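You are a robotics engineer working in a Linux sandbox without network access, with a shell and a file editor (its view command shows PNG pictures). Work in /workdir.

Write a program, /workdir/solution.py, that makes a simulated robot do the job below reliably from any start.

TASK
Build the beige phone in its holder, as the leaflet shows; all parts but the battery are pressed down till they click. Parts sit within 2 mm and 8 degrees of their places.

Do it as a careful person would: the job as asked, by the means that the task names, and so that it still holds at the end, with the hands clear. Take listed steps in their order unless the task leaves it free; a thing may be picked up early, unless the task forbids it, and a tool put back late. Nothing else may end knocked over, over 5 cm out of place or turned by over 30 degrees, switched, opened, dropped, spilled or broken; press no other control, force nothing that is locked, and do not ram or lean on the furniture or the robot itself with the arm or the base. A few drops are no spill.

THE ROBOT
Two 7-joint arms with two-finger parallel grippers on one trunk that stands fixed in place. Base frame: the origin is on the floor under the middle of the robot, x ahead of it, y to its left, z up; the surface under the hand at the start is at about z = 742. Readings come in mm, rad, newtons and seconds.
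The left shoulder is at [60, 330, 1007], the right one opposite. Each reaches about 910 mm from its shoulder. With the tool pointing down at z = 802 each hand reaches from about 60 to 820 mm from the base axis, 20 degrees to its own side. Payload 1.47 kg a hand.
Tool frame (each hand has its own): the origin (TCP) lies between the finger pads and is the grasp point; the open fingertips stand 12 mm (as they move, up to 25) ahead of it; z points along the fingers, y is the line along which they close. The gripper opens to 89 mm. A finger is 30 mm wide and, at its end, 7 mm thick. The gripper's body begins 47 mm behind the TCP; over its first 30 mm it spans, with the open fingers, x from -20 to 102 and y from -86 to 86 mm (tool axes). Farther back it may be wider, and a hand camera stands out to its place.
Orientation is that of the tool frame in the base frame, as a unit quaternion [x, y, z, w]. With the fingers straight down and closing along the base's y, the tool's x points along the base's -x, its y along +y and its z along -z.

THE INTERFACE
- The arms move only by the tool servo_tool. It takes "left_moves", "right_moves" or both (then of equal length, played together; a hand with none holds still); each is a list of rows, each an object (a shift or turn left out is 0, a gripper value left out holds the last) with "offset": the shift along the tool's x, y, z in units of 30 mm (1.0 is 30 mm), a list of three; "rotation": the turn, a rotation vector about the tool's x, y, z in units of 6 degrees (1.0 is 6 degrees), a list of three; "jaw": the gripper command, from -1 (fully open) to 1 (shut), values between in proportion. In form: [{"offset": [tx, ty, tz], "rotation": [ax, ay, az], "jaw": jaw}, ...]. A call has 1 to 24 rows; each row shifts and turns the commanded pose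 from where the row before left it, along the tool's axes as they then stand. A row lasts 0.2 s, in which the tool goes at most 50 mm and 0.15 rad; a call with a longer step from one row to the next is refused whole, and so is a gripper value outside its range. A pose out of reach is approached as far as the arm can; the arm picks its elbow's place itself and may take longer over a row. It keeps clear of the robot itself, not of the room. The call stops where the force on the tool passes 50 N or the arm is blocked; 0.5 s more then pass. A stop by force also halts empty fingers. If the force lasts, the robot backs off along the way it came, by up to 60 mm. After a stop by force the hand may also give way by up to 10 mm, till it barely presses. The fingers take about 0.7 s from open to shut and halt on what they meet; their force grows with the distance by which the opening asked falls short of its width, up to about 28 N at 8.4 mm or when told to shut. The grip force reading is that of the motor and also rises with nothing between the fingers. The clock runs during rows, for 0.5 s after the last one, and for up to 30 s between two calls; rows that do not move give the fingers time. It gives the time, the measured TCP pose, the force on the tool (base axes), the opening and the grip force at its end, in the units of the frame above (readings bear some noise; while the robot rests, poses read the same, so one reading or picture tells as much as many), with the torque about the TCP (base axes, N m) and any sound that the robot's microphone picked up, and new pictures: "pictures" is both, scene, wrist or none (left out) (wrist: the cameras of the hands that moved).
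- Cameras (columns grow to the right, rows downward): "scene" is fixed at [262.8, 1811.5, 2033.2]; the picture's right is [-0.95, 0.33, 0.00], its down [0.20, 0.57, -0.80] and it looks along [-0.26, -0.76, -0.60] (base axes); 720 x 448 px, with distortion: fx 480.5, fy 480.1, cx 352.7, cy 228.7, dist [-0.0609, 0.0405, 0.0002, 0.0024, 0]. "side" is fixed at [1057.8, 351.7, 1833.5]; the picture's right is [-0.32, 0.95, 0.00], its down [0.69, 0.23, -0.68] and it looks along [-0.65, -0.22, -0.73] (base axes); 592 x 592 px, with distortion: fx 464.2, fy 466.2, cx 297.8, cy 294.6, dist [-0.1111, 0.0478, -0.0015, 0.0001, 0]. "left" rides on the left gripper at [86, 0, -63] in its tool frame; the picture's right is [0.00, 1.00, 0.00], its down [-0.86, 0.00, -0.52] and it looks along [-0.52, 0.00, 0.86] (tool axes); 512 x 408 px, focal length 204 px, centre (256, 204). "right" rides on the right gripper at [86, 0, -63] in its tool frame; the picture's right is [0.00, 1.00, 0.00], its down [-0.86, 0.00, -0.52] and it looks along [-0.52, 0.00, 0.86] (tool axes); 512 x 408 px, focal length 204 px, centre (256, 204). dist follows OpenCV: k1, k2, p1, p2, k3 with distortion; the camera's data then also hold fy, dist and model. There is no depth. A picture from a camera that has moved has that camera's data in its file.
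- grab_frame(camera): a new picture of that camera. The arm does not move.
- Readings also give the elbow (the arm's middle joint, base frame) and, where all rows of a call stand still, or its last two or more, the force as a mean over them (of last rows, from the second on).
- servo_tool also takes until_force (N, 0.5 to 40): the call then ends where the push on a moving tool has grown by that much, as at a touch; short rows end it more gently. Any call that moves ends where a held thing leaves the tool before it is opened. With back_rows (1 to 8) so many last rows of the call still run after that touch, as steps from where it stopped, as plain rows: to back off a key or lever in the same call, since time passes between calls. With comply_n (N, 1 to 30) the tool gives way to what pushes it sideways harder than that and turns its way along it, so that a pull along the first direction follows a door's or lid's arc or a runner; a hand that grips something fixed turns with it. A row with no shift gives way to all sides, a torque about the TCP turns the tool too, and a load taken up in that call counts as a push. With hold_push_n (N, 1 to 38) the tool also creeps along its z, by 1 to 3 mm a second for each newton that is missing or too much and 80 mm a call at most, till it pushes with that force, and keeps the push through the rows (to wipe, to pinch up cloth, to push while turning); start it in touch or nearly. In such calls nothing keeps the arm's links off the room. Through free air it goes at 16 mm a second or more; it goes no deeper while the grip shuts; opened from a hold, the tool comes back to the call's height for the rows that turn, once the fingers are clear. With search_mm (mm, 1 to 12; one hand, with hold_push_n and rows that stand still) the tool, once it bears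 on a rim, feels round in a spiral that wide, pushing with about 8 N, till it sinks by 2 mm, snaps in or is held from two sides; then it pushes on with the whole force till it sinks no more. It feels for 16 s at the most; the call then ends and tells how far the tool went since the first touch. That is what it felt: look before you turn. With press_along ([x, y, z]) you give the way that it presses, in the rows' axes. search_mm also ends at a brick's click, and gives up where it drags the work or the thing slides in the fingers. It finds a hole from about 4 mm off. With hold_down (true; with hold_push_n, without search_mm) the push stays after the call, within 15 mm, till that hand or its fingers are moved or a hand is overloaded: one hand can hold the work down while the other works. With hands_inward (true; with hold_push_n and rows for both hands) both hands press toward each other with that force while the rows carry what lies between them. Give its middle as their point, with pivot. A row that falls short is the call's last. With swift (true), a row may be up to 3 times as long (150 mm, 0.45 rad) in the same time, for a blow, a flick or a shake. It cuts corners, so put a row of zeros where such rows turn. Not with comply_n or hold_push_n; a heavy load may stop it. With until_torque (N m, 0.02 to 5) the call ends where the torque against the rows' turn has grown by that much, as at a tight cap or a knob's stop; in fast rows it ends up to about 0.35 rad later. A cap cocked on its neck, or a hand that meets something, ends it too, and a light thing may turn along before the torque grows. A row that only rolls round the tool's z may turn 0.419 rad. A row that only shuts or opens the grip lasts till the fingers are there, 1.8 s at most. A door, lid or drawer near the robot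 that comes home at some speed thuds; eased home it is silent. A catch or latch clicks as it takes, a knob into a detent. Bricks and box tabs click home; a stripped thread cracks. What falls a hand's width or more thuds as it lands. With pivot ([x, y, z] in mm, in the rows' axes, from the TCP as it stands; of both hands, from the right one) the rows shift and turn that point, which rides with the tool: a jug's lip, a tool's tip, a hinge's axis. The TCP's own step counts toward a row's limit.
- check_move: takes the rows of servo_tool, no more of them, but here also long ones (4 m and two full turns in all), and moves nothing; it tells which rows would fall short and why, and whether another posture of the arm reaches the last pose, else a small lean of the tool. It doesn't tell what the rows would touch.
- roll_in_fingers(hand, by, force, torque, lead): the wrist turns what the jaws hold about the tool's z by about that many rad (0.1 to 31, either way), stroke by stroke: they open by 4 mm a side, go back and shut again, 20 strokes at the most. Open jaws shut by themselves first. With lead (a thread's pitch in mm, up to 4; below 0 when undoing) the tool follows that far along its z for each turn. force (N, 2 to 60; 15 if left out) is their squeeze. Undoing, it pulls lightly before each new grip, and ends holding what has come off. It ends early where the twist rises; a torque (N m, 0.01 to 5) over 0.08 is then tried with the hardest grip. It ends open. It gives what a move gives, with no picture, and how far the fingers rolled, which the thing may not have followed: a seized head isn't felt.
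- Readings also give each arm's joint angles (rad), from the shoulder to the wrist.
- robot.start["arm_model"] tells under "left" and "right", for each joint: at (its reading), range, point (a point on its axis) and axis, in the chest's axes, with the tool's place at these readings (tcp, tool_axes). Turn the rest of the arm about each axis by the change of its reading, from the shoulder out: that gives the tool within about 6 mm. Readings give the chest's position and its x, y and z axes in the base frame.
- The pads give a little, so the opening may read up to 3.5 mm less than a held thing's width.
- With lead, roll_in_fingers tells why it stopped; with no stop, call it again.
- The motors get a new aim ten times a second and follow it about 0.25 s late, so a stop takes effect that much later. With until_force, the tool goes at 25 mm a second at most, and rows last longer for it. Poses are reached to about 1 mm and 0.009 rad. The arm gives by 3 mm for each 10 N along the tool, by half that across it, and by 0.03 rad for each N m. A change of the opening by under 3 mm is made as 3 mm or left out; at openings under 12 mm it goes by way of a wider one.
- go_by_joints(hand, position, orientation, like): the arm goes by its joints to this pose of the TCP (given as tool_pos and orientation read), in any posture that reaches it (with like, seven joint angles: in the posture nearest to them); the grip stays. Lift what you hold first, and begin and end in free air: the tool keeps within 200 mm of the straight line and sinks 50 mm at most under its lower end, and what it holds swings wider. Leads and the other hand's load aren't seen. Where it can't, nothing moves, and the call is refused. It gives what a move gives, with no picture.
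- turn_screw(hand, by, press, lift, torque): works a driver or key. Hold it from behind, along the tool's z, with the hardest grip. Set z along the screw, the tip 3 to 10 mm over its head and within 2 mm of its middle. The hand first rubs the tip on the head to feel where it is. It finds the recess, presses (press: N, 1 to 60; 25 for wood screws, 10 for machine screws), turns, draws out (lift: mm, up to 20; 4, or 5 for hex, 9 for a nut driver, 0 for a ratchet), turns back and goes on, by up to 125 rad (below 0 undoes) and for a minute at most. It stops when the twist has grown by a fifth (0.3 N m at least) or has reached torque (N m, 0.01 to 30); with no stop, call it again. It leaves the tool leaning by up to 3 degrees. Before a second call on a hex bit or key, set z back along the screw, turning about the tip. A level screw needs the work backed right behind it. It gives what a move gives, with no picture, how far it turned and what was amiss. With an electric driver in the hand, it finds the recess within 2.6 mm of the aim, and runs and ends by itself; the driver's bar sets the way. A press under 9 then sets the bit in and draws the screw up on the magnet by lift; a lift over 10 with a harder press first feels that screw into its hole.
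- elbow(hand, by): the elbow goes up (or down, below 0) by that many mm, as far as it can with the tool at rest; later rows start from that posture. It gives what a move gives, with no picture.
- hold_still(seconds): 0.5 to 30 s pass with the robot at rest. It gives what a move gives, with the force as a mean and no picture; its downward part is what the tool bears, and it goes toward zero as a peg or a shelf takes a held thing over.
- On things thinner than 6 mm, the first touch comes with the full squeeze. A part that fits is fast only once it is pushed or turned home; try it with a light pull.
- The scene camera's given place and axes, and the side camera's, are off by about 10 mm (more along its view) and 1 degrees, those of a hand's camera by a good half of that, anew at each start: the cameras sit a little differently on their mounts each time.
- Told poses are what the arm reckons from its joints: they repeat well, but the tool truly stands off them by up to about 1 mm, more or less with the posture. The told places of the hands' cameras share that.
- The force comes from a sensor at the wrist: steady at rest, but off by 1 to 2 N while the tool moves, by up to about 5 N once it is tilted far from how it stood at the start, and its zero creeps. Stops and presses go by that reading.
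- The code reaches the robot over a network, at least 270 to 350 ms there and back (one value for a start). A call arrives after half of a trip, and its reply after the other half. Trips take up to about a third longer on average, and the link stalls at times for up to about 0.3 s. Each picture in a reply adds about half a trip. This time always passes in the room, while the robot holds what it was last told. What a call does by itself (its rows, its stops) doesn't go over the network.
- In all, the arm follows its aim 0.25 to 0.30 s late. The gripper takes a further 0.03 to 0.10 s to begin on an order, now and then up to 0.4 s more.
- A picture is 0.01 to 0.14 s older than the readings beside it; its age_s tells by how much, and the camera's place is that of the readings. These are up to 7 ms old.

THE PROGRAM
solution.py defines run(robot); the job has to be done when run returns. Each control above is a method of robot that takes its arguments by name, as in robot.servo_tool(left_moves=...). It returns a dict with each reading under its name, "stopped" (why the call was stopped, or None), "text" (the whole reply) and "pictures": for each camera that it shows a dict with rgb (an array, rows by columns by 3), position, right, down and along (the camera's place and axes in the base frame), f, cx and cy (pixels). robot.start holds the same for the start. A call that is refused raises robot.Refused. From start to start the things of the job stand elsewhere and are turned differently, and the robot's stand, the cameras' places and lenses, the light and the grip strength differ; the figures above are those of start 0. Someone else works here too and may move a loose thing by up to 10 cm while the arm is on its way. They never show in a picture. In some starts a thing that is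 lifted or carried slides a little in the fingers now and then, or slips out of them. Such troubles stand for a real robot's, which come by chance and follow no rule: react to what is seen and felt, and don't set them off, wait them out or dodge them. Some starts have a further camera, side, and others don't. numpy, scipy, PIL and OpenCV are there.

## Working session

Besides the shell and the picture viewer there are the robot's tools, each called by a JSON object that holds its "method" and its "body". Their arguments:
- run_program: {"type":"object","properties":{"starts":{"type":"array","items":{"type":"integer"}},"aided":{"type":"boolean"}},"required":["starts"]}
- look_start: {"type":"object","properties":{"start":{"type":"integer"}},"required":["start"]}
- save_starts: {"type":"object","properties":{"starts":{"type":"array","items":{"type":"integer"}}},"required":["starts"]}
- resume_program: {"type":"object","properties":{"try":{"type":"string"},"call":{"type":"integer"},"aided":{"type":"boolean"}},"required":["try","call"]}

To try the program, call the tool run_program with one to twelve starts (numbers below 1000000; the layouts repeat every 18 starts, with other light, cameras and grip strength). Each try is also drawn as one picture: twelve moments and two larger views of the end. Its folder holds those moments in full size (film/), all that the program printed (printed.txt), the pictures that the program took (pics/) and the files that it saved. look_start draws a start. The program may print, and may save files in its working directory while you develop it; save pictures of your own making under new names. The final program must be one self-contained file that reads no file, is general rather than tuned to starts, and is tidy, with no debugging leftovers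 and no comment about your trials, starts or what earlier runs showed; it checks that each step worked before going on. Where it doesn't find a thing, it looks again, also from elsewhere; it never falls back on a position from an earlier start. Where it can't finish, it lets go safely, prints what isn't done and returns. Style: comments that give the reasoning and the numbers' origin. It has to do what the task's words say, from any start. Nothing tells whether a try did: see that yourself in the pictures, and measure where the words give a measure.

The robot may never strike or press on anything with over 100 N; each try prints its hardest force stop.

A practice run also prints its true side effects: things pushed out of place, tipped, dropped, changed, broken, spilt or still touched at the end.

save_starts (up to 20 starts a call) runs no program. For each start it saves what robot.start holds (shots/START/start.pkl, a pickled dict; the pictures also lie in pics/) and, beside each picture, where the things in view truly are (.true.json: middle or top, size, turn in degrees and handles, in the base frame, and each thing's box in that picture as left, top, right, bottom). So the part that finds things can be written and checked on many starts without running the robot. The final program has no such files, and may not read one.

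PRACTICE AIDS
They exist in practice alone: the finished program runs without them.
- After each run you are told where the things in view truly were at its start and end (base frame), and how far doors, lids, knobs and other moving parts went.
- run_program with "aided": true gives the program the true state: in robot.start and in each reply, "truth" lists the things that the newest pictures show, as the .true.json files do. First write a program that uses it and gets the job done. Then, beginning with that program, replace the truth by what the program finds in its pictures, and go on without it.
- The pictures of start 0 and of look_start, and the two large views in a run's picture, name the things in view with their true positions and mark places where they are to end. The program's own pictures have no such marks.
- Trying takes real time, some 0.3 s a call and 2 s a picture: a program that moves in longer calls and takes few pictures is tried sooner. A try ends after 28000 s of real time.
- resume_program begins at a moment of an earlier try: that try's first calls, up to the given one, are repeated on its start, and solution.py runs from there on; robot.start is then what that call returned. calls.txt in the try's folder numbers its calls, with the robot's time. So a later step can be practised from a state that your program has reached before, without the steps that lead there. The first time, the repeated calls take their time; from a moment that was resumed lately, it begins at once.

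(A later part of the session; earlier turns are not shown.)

```bash
cd /workdir && cat src/a_geom.py src/b_arm.txt src/c_frame.txt
```

```text
import itertools

import cv2
import numpy as np
from scipy.optimize import least_squares
from scipy.spatial.transform import Rotation

# ---------------------------------------------------------------------------------------------
# Geometry. Lengths are mm and angles degrees. A pose is a 4 x 4 matrix.
# All work is done in the phone's axes: x to the right and y to the cameras' end as the leaflet
# draws it, z up, and the origin on the mat under the middle of the phone.
# ---------------------------------------------------------------------------------------------
UP = np.array([0.0, 0.0, 1.0])


def turn(axes, *angles):
    """The rotation by these angles about these (moving) axes."""
    return Rotation.from_euler(axes.upper(), angles if len(axes) > 1 else angles[0], degrees=True).as_matrix()


def pose(rotation=None, position=(0, 0, 0)):
    matrix = np.eye(4)
    matrix[:3, :3] = np.eye(3) if rotation is None else rotation
    matrix[:3, 3] = position
    return matrix


def carry(matrix, points):
    """Points of a pose's own frame in the frame that the pose is given in."""
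    return np.asarray(points, float) @ matrix[:3, :3].T + matrix[:3, 3]


def inverse(matrix):
    return pose(matrix[:3, :3].T, -matrix[:3, :3].T @ matrix[:3, 3])


def shifted(matrix, by):
    return pose(matrix[:3, :3], matrix[:3, 3] + by)


def wrap(angle, period=360.0):
    return (angle + period / 2) % period - period / 2


def bearing(vector):
    return np.degrees(np.arctan2(vector[1], vector[0]))


def towards(angle):
    return np.array([np.cos(np.radians(angle)), np.sin(np.radians(angle)), 0.0])


def angle_between(a, b):
    """The angle of the rotation from one pose to another."""
    return np.degrees(Rotation.from_matrix(a[:3, :3].T @ b[:3, :3]).magnitude())


def tilt_of(matrix):
    return np.degrees(np.arccos(np.clip(matrix[2, 2], -1, 1)))


def tool_turn(heading, lean=0.0, roll=0.0):
    """Fingers down, the camera's side of the hand toward `heading`. A positive lean raises that side."""
    return turn('zyx', heading, -lean, 180 + roll)


def tool_angles(matrix):
    heading, pitch, roll = Rotation.from_matrix(matrix[:3, :3]).as_euler('ZYX', degrees=True)
    return np.array([heading, -pitch, wrap(roll - 180)])


# The hand, from the robot's description.
CAMERA_MOUNT = pose(np.array([[0, 1, 0], [-0.8558, 0, -0.5173], [-0.5173, 0, 0.8558]]).T, (86, 0, -63))
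FULL_OPENING = 88.8
FINGER_HALF_WIDTH = 15.0
FINGER_THICKNESS = 7.0


def tip_depth(opening):
    """How far the fingertips stand ahead of the TCP. They swing on a 55 mm link: 12 mm open, 25 at most."""
    return np.sqrt(55.0 ** 2 - (35.5 - (FULL_OPENING - opening) / 2) ** 2) - 29.8


class Shot:
    """A picture of a hand's camera and the pose that the tool had."""

    def __init__(self, arm, picture, opening):
        self.arm, self.opening = arm, opening
        self.rgb = np.asarray(picture['rgb'])[..., :3]
        self.focal = float(picture['f'])
        self.centre = np.array([picture['cx'], picture['cy']], np.float32) - 0.5
        axes = Rotation.from_matrix(np.array([picture['right'], picture['down'], picture['along']]).T)
        # The camera's told place has more digits than the tool's readings, so the tool's pose comes from it.
        self.tool_in_base = pose(axes.as_matrix(), picture['position']) @ inverse(CAMERA_MOUNT)

    @property
    def tool(self):
        return inverse(self.arm.origin) @ self.tool_in_base

    @property
    def camera(self):
        return self.tool @ self.arm.mount

    def pixels(self, points, camera=None):
        camera = self.camera if camera is None else camera
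        local = (points - camera[:3, 3]) @ camera[:3, :3]
        return self.centre + self.focal * local[..., :2] / np.maximum(local[..., 2:], 1.0)

    def rays(self, pixels):
        """The pixels' rays in the camera's axes, 1 mm deep."""
        local = (np.asarray(pixels, float) - self.centre) / self.focal
        return np.concatenate([local, np.ones_like(local[..., :1])], -1)

    def on_level(self, pixels, level, camera=None):
        """Where the rays of these pixels meet a level plane."""
        camera = self.camera if camera is None else camera
        rays = self.rays(pixels) @ camera[:3, :3].T
        return camera[:3, 3] + rays * (level - camera[2, 3]) / np.minimum(rays[..., 2:], -1e-3)


def sample(image, pixels, way=cv2.INTER_LINEAR):
    """The image's values at these pixels; 0 outside."""
    count = pixels.size // 2
    rows = np.zeros((count // 1024 + 1, 1024, 2), np.float32)  # OpenCV wants them as a picture
    rows.reshape(-1, 2)[:count] = pixels.reshape(-1, 2)
    values = cv2.remap(image, rows, None, way, borderMode=cv2.BORDER_CONSTANT)
    return values.reshape(-1, *image.shape[2:])[:count].reshape(pixels.shape[:-1] + image.shape[2:])


def level_grid(centre, half, step, level):
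    """A square grid of points on a level plane; rows run along y and columns along x."""
    ticks = np.arange(-half, half + step / 2, step)
    x, y = np.meshgrid(centre[0] + ticks, centre[1] + ticks)
    return np.stack([x, y, np.full_like(x, level)], -1)


# ---------------------------------------------------------------------------------------------
# One arm
# ---------------------------------------------------------------------------------------------
WRIST_BEHIND_TCP = 247.0  # from the arm model: the sixth joint lies this far behind the TCP
WRIST_OFFSET = 76.0       # and this far off the tool's axis
STRETCH = 636.0           # shoulder to sixth joint is 649 mm when straight; the rest keeps the elbow bent
WRIST_TURN = 175.0        # the seventh joint's range, either way
ROWS_PER_CALL = 24
ROW_SHIFT, ROW_TURN = 30.0, 6.0  # the rows' units
TRAVEL_STEP = 40.0        # a row may go 50 mm and 8.6 degrees
TURN_STEP = 7.5


class Trouble(Exception):
    """A step did not go as it should."""


class Arm:
    """Moves one hand and keeps its latest readings."""

    def __init__(self, robot, side):
        self.robot, self.side = robot, side
        model = robot.start['arm_model'][side]
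        chest = pose(np.array(robot.start['chest axes']).T, robot.start['chest position'])
        self.shoulder = carry(chest, model['point'][0])
        self.wrist_sense = -np.sign(np.dot(model['axis'][6], np.array(model['tool_axes'])[2]))
        self.mount = CAMERA_MOUNT.copy()  # the camera's pose in the tool; calibration corrects it
        self.phone = None                 # the phone frame's pose as this arm's joints and camera reckon it
        self.reading_error = np.zeros(3)
        self.heard = ''
        self.note(robot.start)
        self.shot = self.shot_from(robot.start)

    def note(self, reply):
        side = self.side
        self.reply = reply
        self.tool = pose(Rotation.from_quat(reply[side + '_orientation']).as_matrix(),
                         reply[side + '_tool_pos'] + self.reading_error)
        self.opening = reply[side + '_gripper_width']
        self.force = np.array(reply[side + '_force'], float)
        self.joints = reply[side + '_joint angles']
        return reply

    def shot_from(self, reply):
        self.shot = Shot(self, reply['pictures'][self.side], self.opening)
        self.reading_error = self.shot.tool[:3, 3] - reply[self.side + '_tool_pos']
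        self.tool = self.shot.tool
        return self.shot

    def servo(self, rows, **options):
        return self.note(self.robot.servo_tool(**{self.side + '_moves': rows}, **options))

    def look(self):
        """A picture at rest; pictures lag the readings, so the arm stands still first."""
        return self.shot_from(self.servo([{}], pictures='wrist'))

    def spare_reach(self, tool):
        """By how much the arm could stretch further at this pose."""
        axis = tool[:3, 2]
        flange = tool[:3, 3] - WRIST_BEHIND_TCP * axis - self.shoulder
        along = flange @ axis
        return STRETCH - np.hypot(np.linalg.norm(flange - along * axis) - WRIST_OFFSET, along)

    def outward(self, point):
        return bearing(np.asarray(point) - self.shoulder)

    def twist(self, tool):
        """Roughly the seventh joint's angle: 0 with the camera's side away from the shoulder."""
        return wrap(tool_angles(tool)[0] - self.outward(tool[:3, 3]))

    def rows_through(self, waypoints):
        """Rows along straight lines through (pose, mm per row) pairs, turning the way that the wrist can."""
        rows, here = [], self.tool
        wrist = self.wrist_sense * np.degrees(self.joints[6])
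        for goal, step in waypoints:
            start, change = tool_angles(here), wrap(tool_angles(goal) - tool_angles(here))
            twisted = wrist + wrap(self.twist(goal) - self.twist(here))
            if abs(change[0]) > 20:
                twisted = wrap(twisted)
            change[0] = twisted - wrist + wrap(self.outward(goal[:3, 3]) - self.outward(here[:3, 3]))
            wrist = twisted
            way = goal[:3, 3] - here[:3, 3]
            count = max(1, int(np.ceil(max(np.linalg.norm(way) / step, np.abs(change).sum() / TURN_STEP))))
            for i in range(1, count + 1):
                there = pose(tool_turn(*(start + change * i / count)), here[:3, 3] + way / count)
                move = inverse(here) @ there
                rows.append({'offset': (move[:3, 3] / ROW_SHIFT).tolist(),
                             'rotation': (Rotation.from_matrix(move[:3, :3]).as_rotvec(degrees=True)
                                          / ROW_TURN).tolist()})
                here = there
        return rows

    def follow(self, waypoints, opening=None, **options):
        """Goes through the waypoints. Returns why it stopped early, or None."""
        rows = self.rows_through(waypoints)
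        if opening is not None:
            rows[0]['jaw'] = float(np.clip(1 - 2 * opening / FULL_OPENING, -1, 1))
        for first in range(0, len(rows), ROWS_PER_CALL):
            stopped = self.servo(rows[first:first + ROWS_PER_CALL], **options)['stopped']
            if stopped:
                return stopped
        return None

    def is_at(self, goal, within):
        return np.linalg.norm(self.tool[:3, 3] - goal[:3, 3]) < within and angle_between(self.tool, goal) < within

    def travel(self, goal, level, opening=None, step=TRAVEL_STEP):
        """Goes up till the whole hand is above `level`, across, and down to the goal."""
        def lifted(tool):
            return shifted(tool, UP * max(0.0, level - hand_outline(tool, self.opening)[:, 2].min()))

        for _ in range(3):
            way = [(lifted(self.tool), step), (lifted(goal), step), (goal, step)]
            self.follow(way, opening)
            if not self.is_at(goal, 2.5) and self.is_at(goal, 15.0):
                self.follow([(goal, step / 4)])
            if self.is_at(goal, 2.5):
                return
            print('MISS', self.side, self.reply['stopped'], self.tool[:3, 3] - goal[:3, 3], angle_between(self.tool, goal), self.joints)
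            self.change_posture(shifted(lifted(goal), 60 * UP), shifted(lifted(self.tool), 60 * UP))
        raise Trouble(f'the {self.side} arm does not reach {np.round(goal[:3, 3])}')

    def change_posture(self, goal, start):
        """For a goal that the joints cannot reach along a straight line. The hand may sink 50 mm on the way."""
        self.follow([(start, TRAVEL_STEP)])
        try:
            self.note(self.robot.go_by_joints(hand=self.side, position=(goal[:3, 3] - self.reading_error).tolist(),
                                              orientation=Rotation.from_matrix(goal[:3, :3]).as_quat().tolist()))
        except self.robot.Refused as refusal:
            raise Trouble(f'the {self.side} arm has no posture for {np.round(goal[:3, 3])}') from refusal


def hand_outline(tool, opening):
    """The hand's outermost corners: fingertips, palm, camera and wrist."""
    tip, finger = tip_depth(opening), opening / 2 + FINGER_THICKNESS
    corners = [(x, y, tip) for x in (-FINGER_HALF_WIDTH, FINGER_HALF_WIDTH) for y in (-finger, finger)]
    corners += [(x, y, -47) for x in (-20, 20) for y in (-86, 86)]
    corners += [(x, y, z) for x, z in ((102, -47), (115, -77)) for y in (-30, 30)]
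    corners += [(x, y, z) for x in (-45, 45) for y in (-60, 60) for z in (-77, -150)]
    return carry(tool, corners)


# ---------------------------------------------------------------------------------------------
# The phone's frame in its holder. Its own axes: x to the right and y to the cameras' end as the
# leaflet draws it, origin in the middle of the rim's top. Sizes are measured on the kit.
# ---------------------------------------------------------------------------------------------
TABLE = 742.0           # the task's figure; calibration refines it
RIM_ABOVE_MAT = 25.0
POCKET_PLAY = 0.6       # a pocket is this much wider than its part
POCKETS = {             # the middle of each pocket and the size of its part
    'new main board': (9.0, 46.0, 44, 31), 'port board': (1.5, -63.0, 24, 18),
    'earpiece': (14.5, 69.5, 16, 8), 'front camera': (-5.5, 69.5, 8, 8),
    'main camera': (-24.0, 65.0, 14, 14), 'wide camera': (-24.0, 44.5, 11, 11),
    'headphone socket': (-17.0, -65.0, 7, 14), 'vibration motor': (-27.5, -59.5, 9, 9),
    'speaker box': (23.2, -61.5, 14, 17), 'new battery': (-0.5, -11.0, 58, 76)}


def pocket_edges(names):
    """Points on the pockets' upper edges, and at each the direction to the brighter rim."""
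    points, normals = [], []
    for name in names:
        middle, half = np.array(POCKETS[name][:2]), (np.array(POCKETS[name][2:]) + POCKET_PLAY) / 2
        for normal in np.array([(1, 0), (-1, 0), (0, 1), (0, -1)]):
            along = normal[::-1]
            length = abs(along @ half) - 1.5
            for offset in np.linspace(-length, length, int(length) + 1):
                points.append([*(middle + normal * half + along * offset), 0])
                normals.append([*normal, 0])
    return np.array(points), np.array(normals, float)


def find_edges(shot, frame, points, normals, reach):
    """Looks across each edge, `reach` mm either way, for the steepest rise in brightness.

    Returns which edges were in view, which were found, and their pixels."""
    step, span = 0.1, 8
    offsets = np.arange(-reach - step * span / 2, reach + step * span / 2 + 0.01, step)
    pixels = shot.pixels(carry(frame, points[:, None] + normals[:, None] * offsets[:, None]))
    grey = cv2.cvtColor(shot.rgb, cv2.COLOR_RGB2GRAY).astype(np.float32)
    profile = np.log(np.maximum(cv2.remap(grey, pixels.astype(np.float32), None, cv2.INTER_CUBIC), 0) + 10)
    rise = profile[:, span:] - profile[:, :-span]
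    best = rise.argmax(1)
    in_view = sample(shot.clear_view(3.0), pixels).min(1) > 0
    found = in_view & (rise.max(1) > 0.05) & (best > 0) & (best < rise.shape[1] - 1)
    return in_view, found, pixels[np.arange(len(points)), best + span // 2]


def edge_misses(shot, camera, frame, points, normals, pixels):
    """How far, on the frame's plane, the found edges lie off the drawn ones."""
    return ((carry(inverse(frame), shot.on_level(pixels, frame[2, 3], camera)) - points) * normals).sum(1)


def fit_frame(arm, shots, matches):
    """Fits the camera's mount and the frame's pose to the pockets' edges in these shots.

    Starts from each shot's match, sets both on the arm, and returns the share of edges that agree to 0.5 mm."""
    points, normals = pocket_edges(POCKETS)

    def unpack(values):
        return CAMERA_MOUNT @ pose(turn('xyz', *values[3:6]), values[:3]), pose(turn('z', values[9]), values[6:9])

    def misses(values):
        mount, frame = unpack(values)
        return np.concatenate([edge_misses(shot, shot.tool @ mount, frame, points[found], normals[found], pixels[found])
                               for shot, (_, found, pixels) in zip(shots, edges)])

    def residuals(values):
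        # Weak pulls toward the told mount and table height settle what these shots leave open.
        return np.r_[misses(values), values[:3] / 10, values[3:6], (values[8] - TABLE - RIM_ABOVE_MAT) / 2]

    every = np.ones(len(points), bool)
    edges = [(every, every, shot.pixels(carry(frame, scale * points))) for shot, (_, frame, scale) in zip(shots, matches)]
    values = np.r_[np.zeros(6), matches[0][1][:3, 3], bearing(matches[0][1][:3, 0])]
    for reach in (2.5, 1.5, 1.0, 1.0):
        values = least_squares(residuals, values, loss='soft_l1', f_scale=reach / 5).x
        arm.mount, arm.phone = unpack(values)
        edges = [find_edges(shot, arm.phone, points, normals, reach) for shot in shots]
    print('cal', arm.side, np.round(values, 2), np.median(np.abs(misses(values))))
    return (np.abs(misses(values)) < 0.5).sum() / max(sum(in_view.sum() for in_view, _, _ in edges), 100)


def is_mat_blue(rgb):
    red, green, blue = np.moveaxis(rgb.astype(np.float32), -1, 0)
    return (red < 0.62 * green) & (green > 0.68 * blue) & (blue > 0.9 * green) & (blue > 45)


def find_mat(shots):
    """The middle of the largest blue patch at table height in front of the robot, or None."""
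    grid = level_grid((600, 0), 600, 5.0, TABLE)
    blue = np.zeros(grid.shape[:2], np.uint8)
    for shot in shots:
        blue |= sample(is_mat_blue(shot.rgb).astype(np.uint8), shot.pixels(grid))
    count, labels, stats, _ = cv2.connectedComponentsWithStats(blue)
    if count < 2 or stats[1:, cv2.CC_STAT_AREA].max() < 800:  # an eighth of the mat
        return None
    patch = grid[labels == 1 + stats[1:, cv2.CC_STAT_AREA].argmax()]
    return np.array([*cv2.minAreaRect(patch[:, :2].astype(np.float32))[0], TABLE])


def match_frame(shot, near, half, turns, scales=(0.94, 1.0, 1.06)):
    """Slides a drawing of the frame over the shot, seen from above. Returns the best (score, pose, scale)."""
    step = 1.0
    grid = level_grid(near, half + 110, step, TABLE + RIM_ABOVE_MAT)
    pixels = shot.pixels(grid)
    # The least of the three colours: high on the grey frame, low on the black holder and the blue mat.
    view = sample(shot.rgb.min(2).astype(np.float32) * shot.clear_view(0.0), pixels)
    drawing = np.zeros((441, 441), np.float32)
    for (x, y, width, length), shade in [((0, 0, 71, 154), 1.0)] + [(pocket, 0.6) for pocket in POCKETS.values()]:
        drawing[round(220 + 2 * y - length):round(221 + 2 * y + length),
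                round(220 + 2 * x - width):round(221 + 2 * x + width)] = shade
    drawing = cv2.GaussianBlur(drawing, (0, 0), 1.5)

    def detail(image):
        return image - 0.8 * cv2.GaussianBlur(image, (0, 0), 6)

    grain = np.indices(view.shape).sum(0) % 2  # keeps the correlation defined where nothing is in view
    view, best = detail(view + grain.astype(np.float32)), (-1.0, None, 1.0)
    for angle, scale in itertools.product(turns, scales):
        warp = cv2.getRotationMatrix2D((220, 220), -angle, scale / 2)
        warp[:, 2] -= 110
        scores = cv2.matchTemplate(view, detail(cv2.warpAffine(drawing, warp, (221, 221))), cv2.TM_CCOEFF_NORMED)
        row, column = np.unravel_index(scores.argmax(), scores.shape)
        if scores[row, column] > best[0]:
            best = (scores[row, column], pose(turn('z', angle), grid[row + 110, column + 110]), scale)
    return best
```

```bash
cd /workdir && cat src/d_models.py
```

```text
# ---------------------------------------------------------------------------------------------
# What things look like. Sizes and colours are measured on the kit.
# ---------------------------------------------------------------------------------------------
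PAINTS = {  # colour where the mat's green reads 125 and the frame is grey; spread of lightness and of the two tints
    'table': (156, 155, 153, .30, .06, .06), 'grey_mat': (106, 108, 114, .22, .06, .06),
    'mat': (33, 124, 157, .22, .16, .06), 'pad': (187, 133, 147, .18, .07, .06),
    'pad_side': (70, 56, 65, .35, .14, .07), 'holder': (40, 40, 41, .45, .09, .07),
    'frame': (140, 140, 141, .30, .05, .05), 'clamp': (43, 72, 116, .40, .14, .09),
    'finger': (24, 26, 28, .45, .20, .10), 'black': (47, 49, 52, .28, .09, .07),
    'black_side': (20, 26, 30, .38, .28, .12), 'white': (224, 226, 232, .17, .05, .05),
    'print': (150, 150, 153, .45, .05, .05),
    'blue_board': (60, 74, 103, .28, .14, .11), 'green_board': (63, 83, 72, .27, .15, .09),
    'silver': (164, 165, 172, .30, .06, .06), 'silver_side': (60, 105, 125, .45, .40, .12),
    'brass': (159, 152, 138, .22, .06, .06), 'brass_side': (55, 75, 75, .45, .40, .14),
    'orange': (130, 76, 52, .32, .16, .17), 'orange_side': (26, 36, 27, .35, .42, .22),
    'gold': (177, 146, 88, .34, .12, .19), 'gold_side': (35, 71, 46, .32, .36, .22),
    'red': (125, 66, 68, .32, .17, .10), 'red_side': (55, 34, 38, .35, .26, .11),
    'yellow': (194, 183, 69, .26, .09, .32), 'foil': (190, 116, 40, .22, .09, .26),
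    'mesh': (160, 162, 169, .17, .05, .05), 'light_cover': (86, 89, 96, .20, .05, .05),
    'dark_cover': (59, 63, 68, .22, .06, .05), 'beige': (187, 164, 126, .18, .05, .06),
    'beige_side': (113, 106, 86, .22, .08, .07), 'navy': (46, 49, 67, .33, .06, .10),
    'glass': (58, 58, 60, .42, .07, .06), 'hole': (25, 30, 30, .60, .45, .25)}
PAINT_NAMES = list(PAINTS)
SIDE_PAINTS = np.array([PAINT_NAMES.index(name + '_side' * (name + '_side' in PAINTS)) for name in PAINTS])


def as_lit(paints, facing_up):
    """Faces that look sideways lie in shade, and metal ones mirror the mat."""
    return np.where(facing_up > 0.5, paints, SIDE_PAINTS[paints])


class Prism:
    """An upright convex block. `paint` names the colour of its top, and that of the rest if it differs."""

    def __init__(self, outline, foot, top, paint):
        self.outline, self.foot, self.top = np.array(outline, float), foot, top
        names = paint.split()
        self.corners = np.array([(*corner, z) for z in (foot, top) for corner in self.outline])
        runs = np.roll(self.outline, -1, 0) - self.outline
        outward = np.c_[runs[:, 1], -runs[:, 0], np.zeros(len(runs))] / np.linalg.norm(runs, axis=1)[:, None]
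        self.normals = np.r_[[UP, -UP], outward].astype(np.float32)
        self.offsets = np.r_[top, -foot, (outward[:, :2] * self.outline).sum(1)].astype(np.float32)
        self.paints = np.array([PAINT_NAMES.index(name) for name in names[:1] + names[-1:] * (1 + len(runs))])

    def cast(self, starts, rays):
        """How far along each ray it enters the block (infinite for a miss), and through which face."""
        rates = self.normals @ rays.T.astype(np.float32) + np.float32(1e-9)
        lengths = (self.offsets[:, None] - self.normals @ starts.T.astype(np.float32)) / rates
        entries = np.where(rates < 0, lengths, -np.inf)
        entry, leave = entries.max(0), np.where(rates > 0, lengths, np.inf).min(0)
        return np.where((entry < leave) & (leave > 0), entry, np.inf), (entries == entry).argmax(0)


def box(x0, x1, y0, y1, foot, top, paint, radius=0.0):
    outline = [np.array([x - radius * np.sign(x - (x0 + x1) / 2), y - radius * np.sign(y - (y0 + y1) / 2)])
               + radius * towards(90 * quarter + angle)[:2]
               for quarter, (x, y) in enumerate([(x1, y1), (x0, y1), (x0, y0), (x1, y0)])
               for angle in ((0, 30, 60, 90) if radius else (0,))]
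    return Prism(outline, foot, top, paint)


def block(x, y, width, length, foot, top, paint, radius=0.0):
    return box(x - width / 2, x + width / 2, y - length / 2, y + length / 2, foot, top, paint, radius)


def disc(x, y, diameter, foot, top, paint):
    return Prism([(x, y) + diameter / 2 * towards(angle)[:2] for angle in range(0, 360, 20)], foot, top, paint)


MAT_BOUNDS = (-250, 250, -204, 150)
TABLE_TOP = -2.0
RIM = 25.0
PADS = [(199.5, 75.5, 30, 21), (114.5, 75.5, 18, 12.5), (114.5, 5.5, 11.5, 11.5), (199.5, 6, 7.5, 7.5),
        (114.5, -59.3, 13, 13), (199.5, -59.3, 10, 10), (114.5, -124.5, 10, 10), (199.5, -124.3, 8, 8),
        (-100, -34.5, 10, 70.5), (-200, -149.8, 32, 30), (-100.3, -149.8, 36.5, 16), (-30.2, -154.2, 13, 28),
        (29.5, -149.5, 12, 12), (-108, 85, 40, 53)]
BENCH = [box(-900, 275, -229, 500, -4, TABLE_TOP, 'table', 85), box(-758, -258, -204, 150, TABLE_TOP, 0, 'grey_mat'),
         box(*MAT_BOUNDS, TABLE_TOP, 0, 'mat'), *[block(*pad, 0, 7, 'pad') for pad in PADS],
         block(0, 0, 96, 196, 0, 6, 'holder'), block(0, 0, 71, 154, 6, 18, 'holder'),
         block(0, 0, 72, 156, 18, RIM, 'frame', 9),
         *[block(0, y, 32, 14, 6, 20, 'clamp') for y in (-84, 84)],
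         *[disc(x, y, 8, 6, 8, 'frame') for x in (-40, 40) for y in (-90, 90)]]

SHAPES = {
    'port board': [
        block(0, 0, 24, 18, 0, 0.8, 'blue_board'), box(-12, -8.2, -9, -1.6, 0.8, 4, 'black'),
        box(-6, 2, -9, -1.6, 0.8, 4, 'silver'), box(4.3, 12, -9, -1.6, 0.8, 4, 'brass'),
        box(-4.4, 8.3, 2.3, 7, 0.8, 1.8, 'black')],
    'main board': [
        block(0, 0, 44, 31, 0, 0.8, 'green_board'), box(-22, -1.8, -4.1, 15.5, 0.8, 4, 'brass'),
        box(0.2, 22, -4.1, 15.5, 0.8, 4, 'silver'), box(3.8, 18.3, 0.9, 11.4, 4, 4.05, 'white'),
        box(5, 13, 2.2, 10.2, 4.05, 4.1, 'print'), box(-11.5, 1.3, -11.5, -6.5, 0.8, 1.8, 'black')],
    'front camera': [block(0, 0, 8, 8, 0, 4.5, 'black'), disc(0, 0, 6.6, 4.5, 5.5, 'black'),
                     disc(0, 0, 3.8, 5.5, 5.55, 'glass')],
    'earpiece': [block(0, 0, 16, 8, 0, 5, 'black'), block(0, 0, 13.5, 5.5, 5, 5.05, 'white')],
    'wide camera': [block(0, 0, 11, 11, 0, 5, 'orange'), disc(0, 0, 9, 5, 6, 'black'),
                    disc(0, 0, 5, 6, 6.05, 'glass')],
    'main camera': [block(0, 0, 14, 14, 0, 6, 'gold'), disc(0, 0, 11.5, 6, 7, 'black'),
                    disc(0, 0, 6.5, 7, 7.05, 'glass')],
    'speaker box': [block(0, 0, 14, 17, 0, 5, 'black'), box(-5.3, 5.3, -4.3, 6.6, 5, 5.05, 'mesh'),
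                    box(-4.2, 4.2, -7.8, -5.5, 5, 5.05, 'red')],
    'vibration motor': [disc(0, 0, 9, 0, 4, 'silver'), disc(0, 0, 6.3, 4, 4.5, 'black')],
    'headphone socket': [block(0, 0, 7, 14, 0, 5, 'red'), box(-2.6, 2.6, 0, 5.7, 5, 5.05, 'gold')],
    'battery': [
        block(0, 0, 58, 70.6, 0, 6, 'white silver'), *[block(0, y, 58, 2.7, 0, 6, 'yellow') for y in (-36.65, 36.65)],
        box(13, 22, 24, 33, 6, 6.05, 'print'), box(-3, 7.5, 38, 41, 3, 3.2, 'silver')],
    'flex cable': [
        block(0, 0, 12, 90, 3.5, 4, 'foil'), block(0, 0, 14, 28, 3.5, 6, 'white'),
        *[block(0, y, 13, 5.5, 0, 4, 'black') for y in (-47.75, 47.75)]],
    'lower cover': [
        block(0, 0, 52, 24, 5, 6, 'light_cover', 2), box(-24, 24, -12, -11, 0, 5, 'light_cover'),
        box(8, 21, -5.5, 2.7, 6, 6.05, 'white'), box(8.8, 14.5, -4.3, 1.5, 6.05, 6.1, 'print')],
    'upper cover': [
        block(0, 0, 48, 45, 5, 6, 'dark_cover', 3), *[block(x, 0, 1, 40, 0, 5, 'dark_cover') for x in (-23.5, 23.5)],
        box(-20, 20, 16.5, 20, 6, 6.05, 'mesh')],
    'back shell': [
        block(0, 0, 72, 156, 0, 8.5, 'beige', 9), disc(0, -6, 38, 13, 19, 'black'),
        disc(-24, 65, 9, 8.5, 8.55, 'hole'), disc(-24, 44.5, 7, 8.5, 8.55, 'hole')],
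    'camera window': [
        block(0, 0, 19, 38, 0, 2.6, 'black', 3), *[disc(0, y, 12.5, 2.6, 2.65, 'print') for y in (-10, 10)],
        *[disc(0, y, 10.8, 2.65, 2.7, 'navy') for y in (-10, 10)]]}


def hand_shape(opening):
    """The fingers, their links and the palm in the tool's axes; all but the fingertips with room to spare."""
    tip, inner = tip_depth(opening), opening / 2
    steps = [(0, 20, FINGER_HALF_WIDTH, FINGER_THICKNESS), (8, 20, FINGER_HALF_WIDTH, FINGER_THICKNESS + 2),
             (19, 41, FINGER_HALF_WIDTH + 1, 16), (38, 52, FINGER_HALF_WIDTH + 4, 24), (50, 75, FINGER_HALF_WIDTH + 4, 45)]
    return [box(-half, half, *sorted((side * inner, side * (inner + out))), tip - back, tip - front, 'finger')
            for side in (-1, 1) for front, back, half, out in steps] + [box(-40, 40, -200, 200, -70, -36, 'finger')]


def draw(shot, things, before=None, step=2):
    """The paint and the depth at every `step`th pixel of the shot, for things given as (prisms, pose)."""
    rows, columns = shot.rgb.shape[:2]
    pixels = np.stack(np.meshgrid(np.arange(0, columns, step), np.arange(0, rows, step)), -1) + (step - 1) / 2
    rays = shot.rays(pixels)
    before = before or (np.zeros(rays.shape[:2], np.uint8), np.full(rays.shape[:2], 5000, np.float32))
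    paint, depth = before[0].copy(), before[1].copy()
    for prisms, place in things:
        camera = inverse(place) @ shot.camera
        for prism in prisms:
            corners = shot.pixels(prism.corners, camera) / step
            low, high = np.maximum(corners.min(0) - 1, 0).astype(int), np.maximum(corners.max(0) + 2, 0).astype(int)
            patch = np.s_[low[1]:high[1], low[0]:high[0]]
            if depth[patch].size:
                length, face = prism.cast(camera[None, :3, 3], rays[patch].reshape(-1, 3) @ camera[:3, :3].T)
                length, face = length.reshape(depth[patch].shape), face.reshape(depth[patch].shape)
                nearer = (length < depth[patch]) & (length > 0)
                depth[patch][nearer] = length[nearer]
                paint[patch][nearer] = as_lit(prism.paints, prism.normals @ place[2, :3])[face[nearer]]
    return paint, depth


class Heights:
    """The top of the highest thing over each spot of the bench."""
    STEP = 0.5
    LOW, HIGH = np.array([-420.0, -330.0]), np.array([380.0, 300.0])

    def __init__(self, things, below=None):
        columns, rows = ((self.HIGH - self.LOW) / self.STEP).astype(int)
        self.map = np.full((rows, columns), TABLE_TOP, np.float32) if below is None else below.map.copy()
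        for prisms, place in things:
            for prism in prisms:
                cells = self.cells(carry(place, prism.corners))
                patch = np.s_[cells[:, 1].min():cells[:, 1].max() + 1, cells[:, 0].min():cells[:, 0].max() + 1]
                spots = np.stack(np.mgrid[patch][::-1], -1).reshape(-1, 2) * self.STEP + self.LOW
                sky = carry(inverse(place), np.c_[spots, np.full(len(spots), 200.0)])
                drop = prism.cast(sky, -place[None, 2, :3])[0]
                self.map[patch] = np.maximum(self.map[patch], 200 - drop.reshape(self.map[patch].shape))

    def cells(self, points):
        return np.clip(np.rint((points[..., :2] - self.LOW) / self.STEP), 0,
                       np.array(self.map.shape[::-1]) - 1).astype(int)

    def at(self, points):
        cells = self.cells(points)
        return self.map[cells[..., 1], cells[..., 0]]

    def grown(self, by):
        """The same with everything this much wider all round, or narrower if `by` is below 0."""
        other = Heights([], self)
        reach = cv2.getStructuringElement(cv2.MORPH_ELLIPSE, (2 * round(abs(by) / self.STEP) + 1,) * 2)
        other.map = (cv2.dilate if by > 0 else cv2.erode)(self.map, reach)
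        return other
```

```bash
cd /workdir && cat src/e_vision.py src/e_zparts.py src/f_search.py
```

```text
# ---------------------------------------------------------------------------------------------
# Finding parts. A guess at a part's pose scores by how much better the part's paints explain the
# pixels that it covers than what is known to lie behind it, and by the contrast along its edges.
# ---------------------------------------------------------------------------------------------
RANDOM = np.random.default_rng(0)
ODD_COLOUR = -4.0   # log-likelihood of a colour that fits nothing: 1 pixel in 5, spread over all colours
FAINT_EDGE = 0.1    # squared slope of the faintest edge that matters (black on black); the grain's is 0.02
EDGE_WORTH = 6.0    # a millimetre of sharp edge counts as this much log-likelihood times mm2


def tints(rgb):
    """Lightness, red against green, and green against blue. The 10 keeps the grain of dark pixels in bounds."""
    mix = np.array([[1 / 3, 1 / 3, 1 / 3], [1, -1, 0], [0, 1, -1]], np.float32)
    return np.log(np.asarray(rgb, np.float32) + 10) @ mix.T


PAINT_TINTS = tints([paint[:3] for paint in PAINTS.values()])
PAINT_SPREADS = np.array([paint[3:] for paint in PAINTS.values()], np.float32)
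PAINT_PEAKS = -np.log(PAINT_SPREADS.prod(1)) - 2.6


def paint_fit(colours, paints):
    """Log-likelihood of the colours under these paints; Student's t, since blur and shadow stray far."""
    misses = (colours - PAINT_TINTS.take(paints, 0)) / PAINT_SPREADS.take(paints, 0)
    squares = np.einsum('...i,...i', misses, misses)
    return np.maximum(PAINT_PEAKS[paints] - 4.5 * np.log1p(squares / 6), ODD_COLOUR)


def spread_over(count):
    """Evenly scattered points in the unit square (the R2 sequence)."""
    return (0.5 + np.arange(count)[:, None] * np.array([0.7548777, 0.5698403])) % 1


SIGHT_LINES = np.array([np.sqrt(1 - (2 * v - 1) ** 2) * towards(137.508 * i) + (2 * v - 1) * UP
                        for i, v in enumerate((np.arange(300) + 0.5) / 300)], np.float32)


class Sketch:
    """About `count` points on the faces of some prisms, points on their edges, and from where each shows."""

    def __init__(self, prisms, count):
        self.prisms = prisms
        size = np.ptp(np.concatenate([prism.corners for prism in prisms]), axis=0)
        spacing = np.sqrt((size[0] * size[1] + size[2] * (size[0] + size[1])) / count)
        faces = [face for prism in prisms for face in self.face_points(prism, spacing)]
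        self.points, self.normals, self.areas, self.paints = map(np.array, zip(*faces))
        self.shown = self.showing(self.points + 0.02 * self.normals)
        used = self.shown.any(0)
        self.points, self.normals, self.areas = (values[used].astype(np.float32)
                                                 for values in (self.points, self.normals, self.areas))
        self.paints, self.shown = self.paints[used], self.shown[:, used]
        edges = [edge for prism in prisms for edge in self.edge_points(prism, 1.5 * spacing)]
        self.edges, self.runs, outside = (np.array(values, np.float32) for values in zip(*edges))
        self.edges_shown = self.showing(outside)
        corners = np.concatenate([prism.corners[::1 + len(prism.outline) // 8] for prism in prisms if prism.top - prism.foot > 0.3])
        self.hull = np.r_[corners, self.points[self.normals[:, 2] < 0][::2]].astype(np.float32)

    @staticmethod
    def face_points(prism, spacing):
        low, size = prism.outline.min(0), np.ptp(prism.outline, axis=0)
        spots = low + size * spread_over(max(6, int(size.prod() / spacing ** 2)))
        area = size.prod() / len(spots)
        for spot in spots[(spots @ prism.normals[2:, :2].T <= prism.offsets[2:]).all(1)]:
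            yield (*spot, prism.top), UP, area, prism.paints[0]
            yield (*spot, prism.foot), -UP, area, prism.paints[1]
        height = prism.top - prism.foot
        for i, (start, end) in enumerate(zip(prism.outline, np.roll(prism.outline, -1, 0)) if height > 0.5 else ()):
            area = np.linalg.norm(end - start) * height
            spots = spread_over(int(np.ceil(area / spacing ** 2 / 1.5)))
            for along, up in spots:
                yield ((*(start + along * (end - start)), prism.foot + up * height), prism.normals[2 + i],
                       area / len(spots), prism.paints[2 + i])

    @staticmethod
    def edge_points(prism, spacing):
        foot, top = prism.corners.reshape(2, -1, 3)
        lines = list(zip(top, np.roll(top, -1, 0)))
        if prism.top - prism.foot > 1.5:
            lines += list(zip(foot, np.roll(foot, -1, 0))) + (list(zip(foot, top)) if len(top) == 4 else [])
        for start, end in lines:
            count = int(np.ceil(np.linalg.norm(end - start) / spacing))
            for along in (np.arange(count) + 0.5) / count:
                point = start + along * (end - start)
                yield point, (end - start) / count, point + 0.01 * np.sign(point - prism.corners.mean(0))

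    def showing(self, points):
        starts, rays = np.tile(points, (len(SIGHT_LINES), 1)), np.repeat(SIGHT_LINES, len(points), 0)
        return np.all([np.isinf(prism.cast(starts, rays)[0]) for prism in self.prisms], 0).reshape(-1, len(points))


class View:
    """A shot with its colours evened out and its edges drawn, ready to judge guesses."""

    def __init__(self, shot):
        self.shot, self.camera = shot, shot.camera
        rgb = shot.rgb * shot.arm.white
        self.bare = draw(shot, [(BENCH, np.eye(4)), (hand_shape(shot.opening), shot.tool)])
        self.colours = tints(rgb * (125 / self.light(rgb))[..., None])
        # The edge map is the colours' structure tensor at twice the size, each edge scaled to a peak near 1.
        fine = cv2.resize(cv2.GaussianBlur(np.sqrt(rgb + 10), (0, 0), 0.6), None, fx=2, fy=2,
                          interpolation=cv2.INTER_CUBIC)
        across, down = (cv2.Sobel(fine, cv2.CV_32F, *order, scale=0.25) for order in ((1, 0), (0, 1)))
        tensor = np.dstack([np.einsum('...i,...i', a, b) for a, b in ((across, across), (across, down), (down, down))])
        peak = cv2.dilate(tensor[..., 0] + tensor[..., 2], np.ones((5, 5)))
        self.edges = tensor * (0.5 / (peak + FAINT_EDGE) + 0.5 / (peak + 2))[..., None]
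        self.behind = self.depth = self.plain = None

    def light(self, rgb):
        """The mat's green near each pixel, which tells how brightly that part of the picture is lit."""
        small = cv2.resize(rgb, self.bare[0].shape[::-1], interpolation=cv2.INTER_AREA)
        mat = ((self.bare[0] == PAINT_NAMES.index('mat')) & is_mat_blue(small)).astype(np.float32)
        green = np.log(small[..., 1] + 1) * mat
        mean = (green.sum() + np.log(125)) / (mat.sum() + 1)
        near = (cv2.GaussianBlur(green, (0, 0), 12) + 0.02 * mean) / (cv2.GaussianBlur(mat, (0, 0), 12) + 0.02)
        return cv2.resize(np.exp(near).astype(np.float32), rgb.shape[1::-1])

    def expect(self, things):
        """Sets what is known to lie on the bench, as (prisms, pose) pairs."""
        paint, depth = draw(self.shot, things, self.bare)
        size, near = self.colours.shape[1::-1], np.ones((3, 3), np.uint8)
        # The drawing may be a pixel or two off, so the neighbouring paints may explain a pixel too.
        fit = np.max([paint_fit(self.colours, cv2.resize(paints, size, interpolation=cv2.INTER_NEAREST))
                      for paints in (paint, cv2.erode(paint, near), cv2.dilate(paint, near))], 0)
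        self.behind = np.dstack([self.colours, fit])
        # Nothing is known of the room beyond the table, so it counts as hidden.
        self.depth = cv2.resize(depth * (depth < 1000), size, interpolation=cv2.INTER_NEAREST)
        self.plain = cv2.resize((cv2.erode(paint, near) == cv2.dilate(paint, near)).astype(np.float32), size)

    def project(self, places, points):
        """For each pose and point its pixel, its depth, and whether nothing known hides it."""
        local = places[:, :3, :3] @ points.T + places[:, :3, 3:]
        depth = np.maximum(local[:, 2], 1)
        pixels = np.stack([local[:, i] * self.shot.focal / depth + self.shot.centre[i] for i in (0, 1)], -1)
        return pixels, depth, depth < sample(self.depth, pixels, cv2.INTER_NEAREST) + 1.5

    def terms(self, sketch, poses):
        """For each pose: the area in view, its own fit, the fit of what lies behind, edge length, edge contrast."""
        places = (inverse(self.camera) @ poses).astype(np.float32)
        eyes = -np.einsum('hji,hj->hi', places[:, :3, :3], places[:, :3, 3])
        lines = (eyes @ SIGHT_LINES.T).argmax(1)
        shown = sketch.shown[lines]
        used = shown.any(0)
        points, normals = sketch.points[used], sketch.normals[used]
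        pixels, depth, free = self.project(places, points)
        facing = (eyes @ normals.T - (points * normals).sum(1)) / np.linalg.norm(eyes, axis=1)[:, None]
        areas = np.maximum(facing, 0) * sketch.areas[used] * (shown[:, used] & free)
        seen = sample(self.behind, pixels)
        own = paint_fit(seen[..., :3], as_lit(sketch.paints[used], poses[:, 2, :3] @ normals.T))
        pixels, depth, free = self.project(places, sketch.edges)
        runs = places[:, :3, :3] @ sketch.runs.T
        across, down = ((runs[:, i] - runs[:, 2] * (pixels[..., i] - self.shot.centre[i]) / self.shot.focal)
                        * (sketch.edges_shown[lines] & free) for i in (0, 1))
        tensor = sample(self.edges, 2 * pixels + 0.5)
        lengths = np.hypot(across, down)
        contrast = tensor[..., 0] * down ** 2 - 2 * tensor[..., 1] * across * down + tensor[..., 2] * across ** 2
        news = 0.3 + 0.7 * sample(self.plain, pixels)  # an edge where a known thing has one says little
        return np.array([areas.sum(1), (areas * own).sum(1), (areas * seen[..., 3]).sum(1),
                         (news * lengths).sum(1), (news * contrast / (lengths + 1e-6)).sum(1)])

    def score(self, sketch, poses):
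        _, own, behind, length, contrast = self.terms(sketch, poses)
        return own - behind + EDGE_WORTH * (contrast - 0.2 * length)


def is_mat_blue(rgb):
    red, green, blue = np.moveaxis(rgb.astype(np.float32), -1, 0)
    return (red < 0.55 * green) & (green > 0.68 * blue) & (blue > 0.9 * green) & (blue > 45)
BENCH_LOW, BENCH_HIGH = np.array([-305, -240]), np.array([290, 195])  # the mat and a hand's width round it


class Part:
    def __init__(self, name, period):
        self.name, self.period, self.prisms = name, period, SHAPES[name]
        corners = np.concatenate([prism.corners for prism in self.prisms])
        self.size = np.ptp(corners, axis=0)
        self.middle = np.array([0, 0, 0.6 * self.size[2]])
        self.rough, self.fine, self.finest = (Sketch(self.prisms, count) for count in (50, 200, 700))
        tops = self.fine.shown[-1] & (self.fine.normals[:, 2] > 0)
        share = np.bincount(self.fine.paints[tops], self.fine.areas[tops], len(PAINTS)) / self.fine.areas[tops].sum()
        self.paints = np.flatnonzero(share > 0.08)
        step = 30 if self.size[:2].max() < 20 else 15 if self.size[:2].max() < 60 else 9
        self.rests = [turn('z', yaw) for yaw in range(0, period or 1, step)]
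        if self.size[:2].max() < 20:
            faces = [turn('x', 180), turn('x', 90)] + [turn('y', 90)] * (period > 90) + [turn('x', -90), turn('y', -90)] * (period > 180)
            self.rests += [turn('z', yaw) @ face for face in faces for yaw in range(0, 360, 30)]
        self.rests = np.array(self.rests)

    def laid_flat(self, place):
        """The pose turned about the part's middle onto the face that it most nearly lies on."""
        up = np.eye(3)[np.abs(place[2, :3]).argmax()] * np.sign(place[2, :3])
        rotation = place[:3, :3] @ Rotation.align_vectors([place[2, :3]], [up])[0].as_matrix()
        return pose(rotation, carry(place, self.middle) - rotation @ self.middle)

    def apart(self, a, b):
        """Roughly how far the part's rim moves from one pose to the other."""
        relative = a[:3, :3].T @ b[:3, :3]
        spin = wrap(bearing(relative[:, 0]), self.period) if self.period else 0
        angle = np.hypot(spin, tilt_of(relative))
        return np.linalg.norm(carry(a, self.middle) - carry(b, self.middle)) + np.radians(angle) * self.size[:2].max() / 2


PERIODS = {'front camera': 90, 'wide camera': 90, 'main camera': 90, 'vibration motor': 0, 'earpiece': 180, 'flex cable': 180, 'camera window': 180}
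class Search:
    """Looks for one part in some views, given what else lies on the bench."""
    LEVEL = np.array([1, 1, 0.3, 0, 0, 1])  # which of x, y, z and the turns about them a climb may change
    FREE = np.ones(6)

    def __init__(self, part, views, things, bare, heights):
        self.part, self.views = part, views
        self.bare, self.heights = bare, heights
        for view in views:
            view.expect(things)

    def settled(self, poses, sketch):
        """The poses raised out of the bench, or lowered till they lie on something."""
        points = (poses[:, :3, :3] @ sketch.hull.T + poses[:, :3, 3:]).transpose(0, 2, 1)
        cells = self.bare.cells(points)
        least, most = ((heights.map[cells[..., 1], cells[..., 0]] - points[..., 2]).max(1)
                       for heights in (self.bare, self.heights))
        poses = poses.copy()
        poses[:, 2, 3] += np.clip(0, least - 0.3, most + 0.3)
        return poses

    def shares(self, poses, count):
        """How much each view counts for each pose: the `count` nearest that have it in sight."""
        middles = poses[:, :3, :3] @ self.part.middle + poses[:, :3, 3]
        ring = self.part.size[:2].mean() / 2 * np.array([towards(angle) for angle in range(0, 360, 72)]) + 3 * UP
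        shares = []
        for view in self.views:
            places = inverse(view.camera) @ np.tile(np.eye(4), (len(poses), 1, 1))
            places[:, :3, 3] = carry(inverse(view.camera), middles)
            sight = middles - view.camera[:3, 3]
            distance = np.linalg.norm(sight, axis=1)
            shares.append(view.project(places, ring)[2].mean(1) ** 3 * (100 / distance) ** 2 * -sight[:, 2] / distance)
        shares = np.array(shares)
        shares *= shares >= np.sort(shares, 0)[-min(count, len(shares))]
        return shares / (shares.sum(0) + 0.01)

    def scores(self, poses, shares, sketch):
        total = np.zeros(len(poses))
        for view, share in zip(self.views, shares):
            for chunk in np.array_split(np.flatnonzero(share > 0), 1 + np.count_nonzero(share) // 2000):
                if len(chunk):
                    total[chunk] += share[chunk] * view.score(sketch, poses[chunk])
        return total

    def climb(self, poses, sketch, freedom, first, last, rounds, tries=16):
        """Improves each pose by random steps that shrink from `first` to `last` mm. The best comes first."""
        shares = self.shares(poses, 3)
        poses = self.settled(poses, sketch)
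        scores, index = self.scores(poses, shares, sketch), np.arange(len(poses))
        levers = np.r_[1, 1, 1, 2 / np.array([self.part.size[1], self.part.size[0], self.part.size[:2].max()])]
        for step in np.geomspace(first, last, rounds):
            count = len(poses) * tries
            steps = RANDOM.normal(size=(count, 6)) * step * freedom * levers * (RANDOM.random((count, 6)) < 0.6)
            tried = np.repeat(poses, tries, 0)
            tilts = Rotation.from_rotvec(steps[:, 3:] * (1, 1, 0)).as_matrix()
            turned = Rotation.from_rotvec(steps[:, 3:] * UP).as_matrix() @ tried[:, :3, :3] @ tilts
            tried[:, :3, 3] += steps[:, :3] + (tried[:, :3, :3] - turned) @ self.part.middle
            tried[:, :3, :3] = turned
            tried = self.settled(tried, sketch)
            gained = self.scores(tried, np.repeat(shares, tries, 1), sketch).reshape(-1, tries)
            better = gained.max(1) > scores
            poses[better] = tried[index * tries + gained.argmax(1)][better]
            scores = np.maximum(scores, gained.max(1))
        order = np.argsort(-scores)
        return poses[order], scores[order]

    def spots(self, low, high):
        """The points between these bounds round which the views show most of the part's paints, unexplained."""
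        step, width = 2.0, self.part.size[:2].min()
        grid = np.concatenate(np.meshgrid(*map(np.arange, low, high, (step, step)), [0.0]), -1)
        grid[..., 2] = self.bare.at(grid) + 3
        gains, weights = np.zeros((2, *grid.shape[:2]), np.float32)
        for view in self.views:
            pixels, _, free = view.project(inverse(view.camera)[None], grid.reshape(-1, 3))
            weight = free.reshape(gains.shape) * (150 / np.linalg.norm(grid - view.camera[:3, 3], axis=-1)) ** 6
            used = weight > 0.03
            pixels = pixels[0, used.ravel()]
            seen = sample(view.behind, pixels)
            own = np.max([paint_fit(seen[:, :3], paint) for paint in self.part.paints], 0)
            edge = sample(view.edges, 2 * pixels + 0.5)[:, ::2].sum(1) * sample(view.plain, pixels)
            gains[used] += weight[used] * (np.maximum(own - seen[:, 3], 0) + 8 * edge * (own > 0))
            weights[used] += weight[used]
        gains /= weights + 0.01
        # Taking off the wider surroundings keeps large things of the same colour from crowding the part out.
        patch = cv2.GaussianBlur(gains, (0, 0), width / step / 4) - 0.7 * cv2.GaussianBlur(gains, (0, 0), width / step)
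        stride = max(1, round(width / step / 5))
        patch, grid = patch[::stride, ::stride].ravel(), grid[::stride, ::stride].reshape(-1, 3)
        best = np.argsort(-patch)[:300]
        return grid[best[patch[best] > 0.3]]

    def guesses(self, spots, turns):
        poses = np.tile(np.eye(4), (len(spots), len(turns), 1, 1))
        poses[..., :3, :3] = turns
        poses[..., :3, 3] = spots[:, None] - turns @ self.part.middle
        return poses.reshape(-1, 4, 4)

    def best_apart(self, poses, scores, count):
        """The best poses that differ from each other."""
        kept = []
        for candidate in poses[np.argsort(-scores)[:40 * count]]:
            if len(kept) < count and not any(self.part.apart(candidate, other) < self.part.size[:2].min() / 3
                                             for other in kept):
                kept.append(candidate)
        return np.array(kept)

    def run(self, low=BENCH_LOW, high=BENCH_HIGH):
        """The part's best pose and its score, or None."""
        part, spots = self.part, self.spots(low, high)
        if not len(spots):
            return None
        poses = self.settled(self.guesses(spots, part.rests), part.rough)
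        poses = self.best_apart(poses, self.scores(poses, self.shares(poses, 2), part.rough), 24)
        coarse = max(1.5, part.size[:2].min() / 8)
        poses = self.best_apart(*self.climb(poses, part.rough, self.LEVEL, coarse, 0.7, 8), 6)
        level, level_scores = self.climb(poses, part.fine, self.LEVEL, 0.8, 0.15, 10)
        # A part may also lean on something, any way round.
        leans = Rotation.from_rotvec([towards(way) * tilt for way in range(0, 360, 30) for tilt in (15, 30, 45)],
                                     degrees=True).as_matrix()
        poses = np.concatenate([self.guesses(carry(each, [part.middle]), leans @ each[:3, :3]) for each in level[:4]])
        poses = np.r_[level[:2], self.climb(poses, part.rough, self.LEVEL, coarse, 1.0, 2, 8)[0][:14]]
        poses = self.climb(poses, part.rough, self.FREE, coarse, 0.6, 10)[0][:4]
        leaning, leaning_scores = self.climb(poses, part.fine, self.FREE, 1.0, 0.15, 16, 24)
        # The free climb often ends level too, and nearer to the truth.
        poses = np.r_[level[:2], [part.laid_flat(leaning[0])]]
        level, level_scores = self.climb(poses, part.finest, self.LEVEL, 0.5, 0.1, 10)
        leaning, leaning_scores = self.climb(leaning[:1], part.finest, self.FREE, 0.5, 0.1, 14, 24)
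        self.debug = (level[0], level_scores[0], leaning[0], leaning_scores[0])
        if leaning_scores[0] > level_scores[0] + 2 * part.size[:2].sum():  # the extra freedom gains less by chance
            return leaning[0], leaning_scores[0]
        return level[0], level_scores[0]
```

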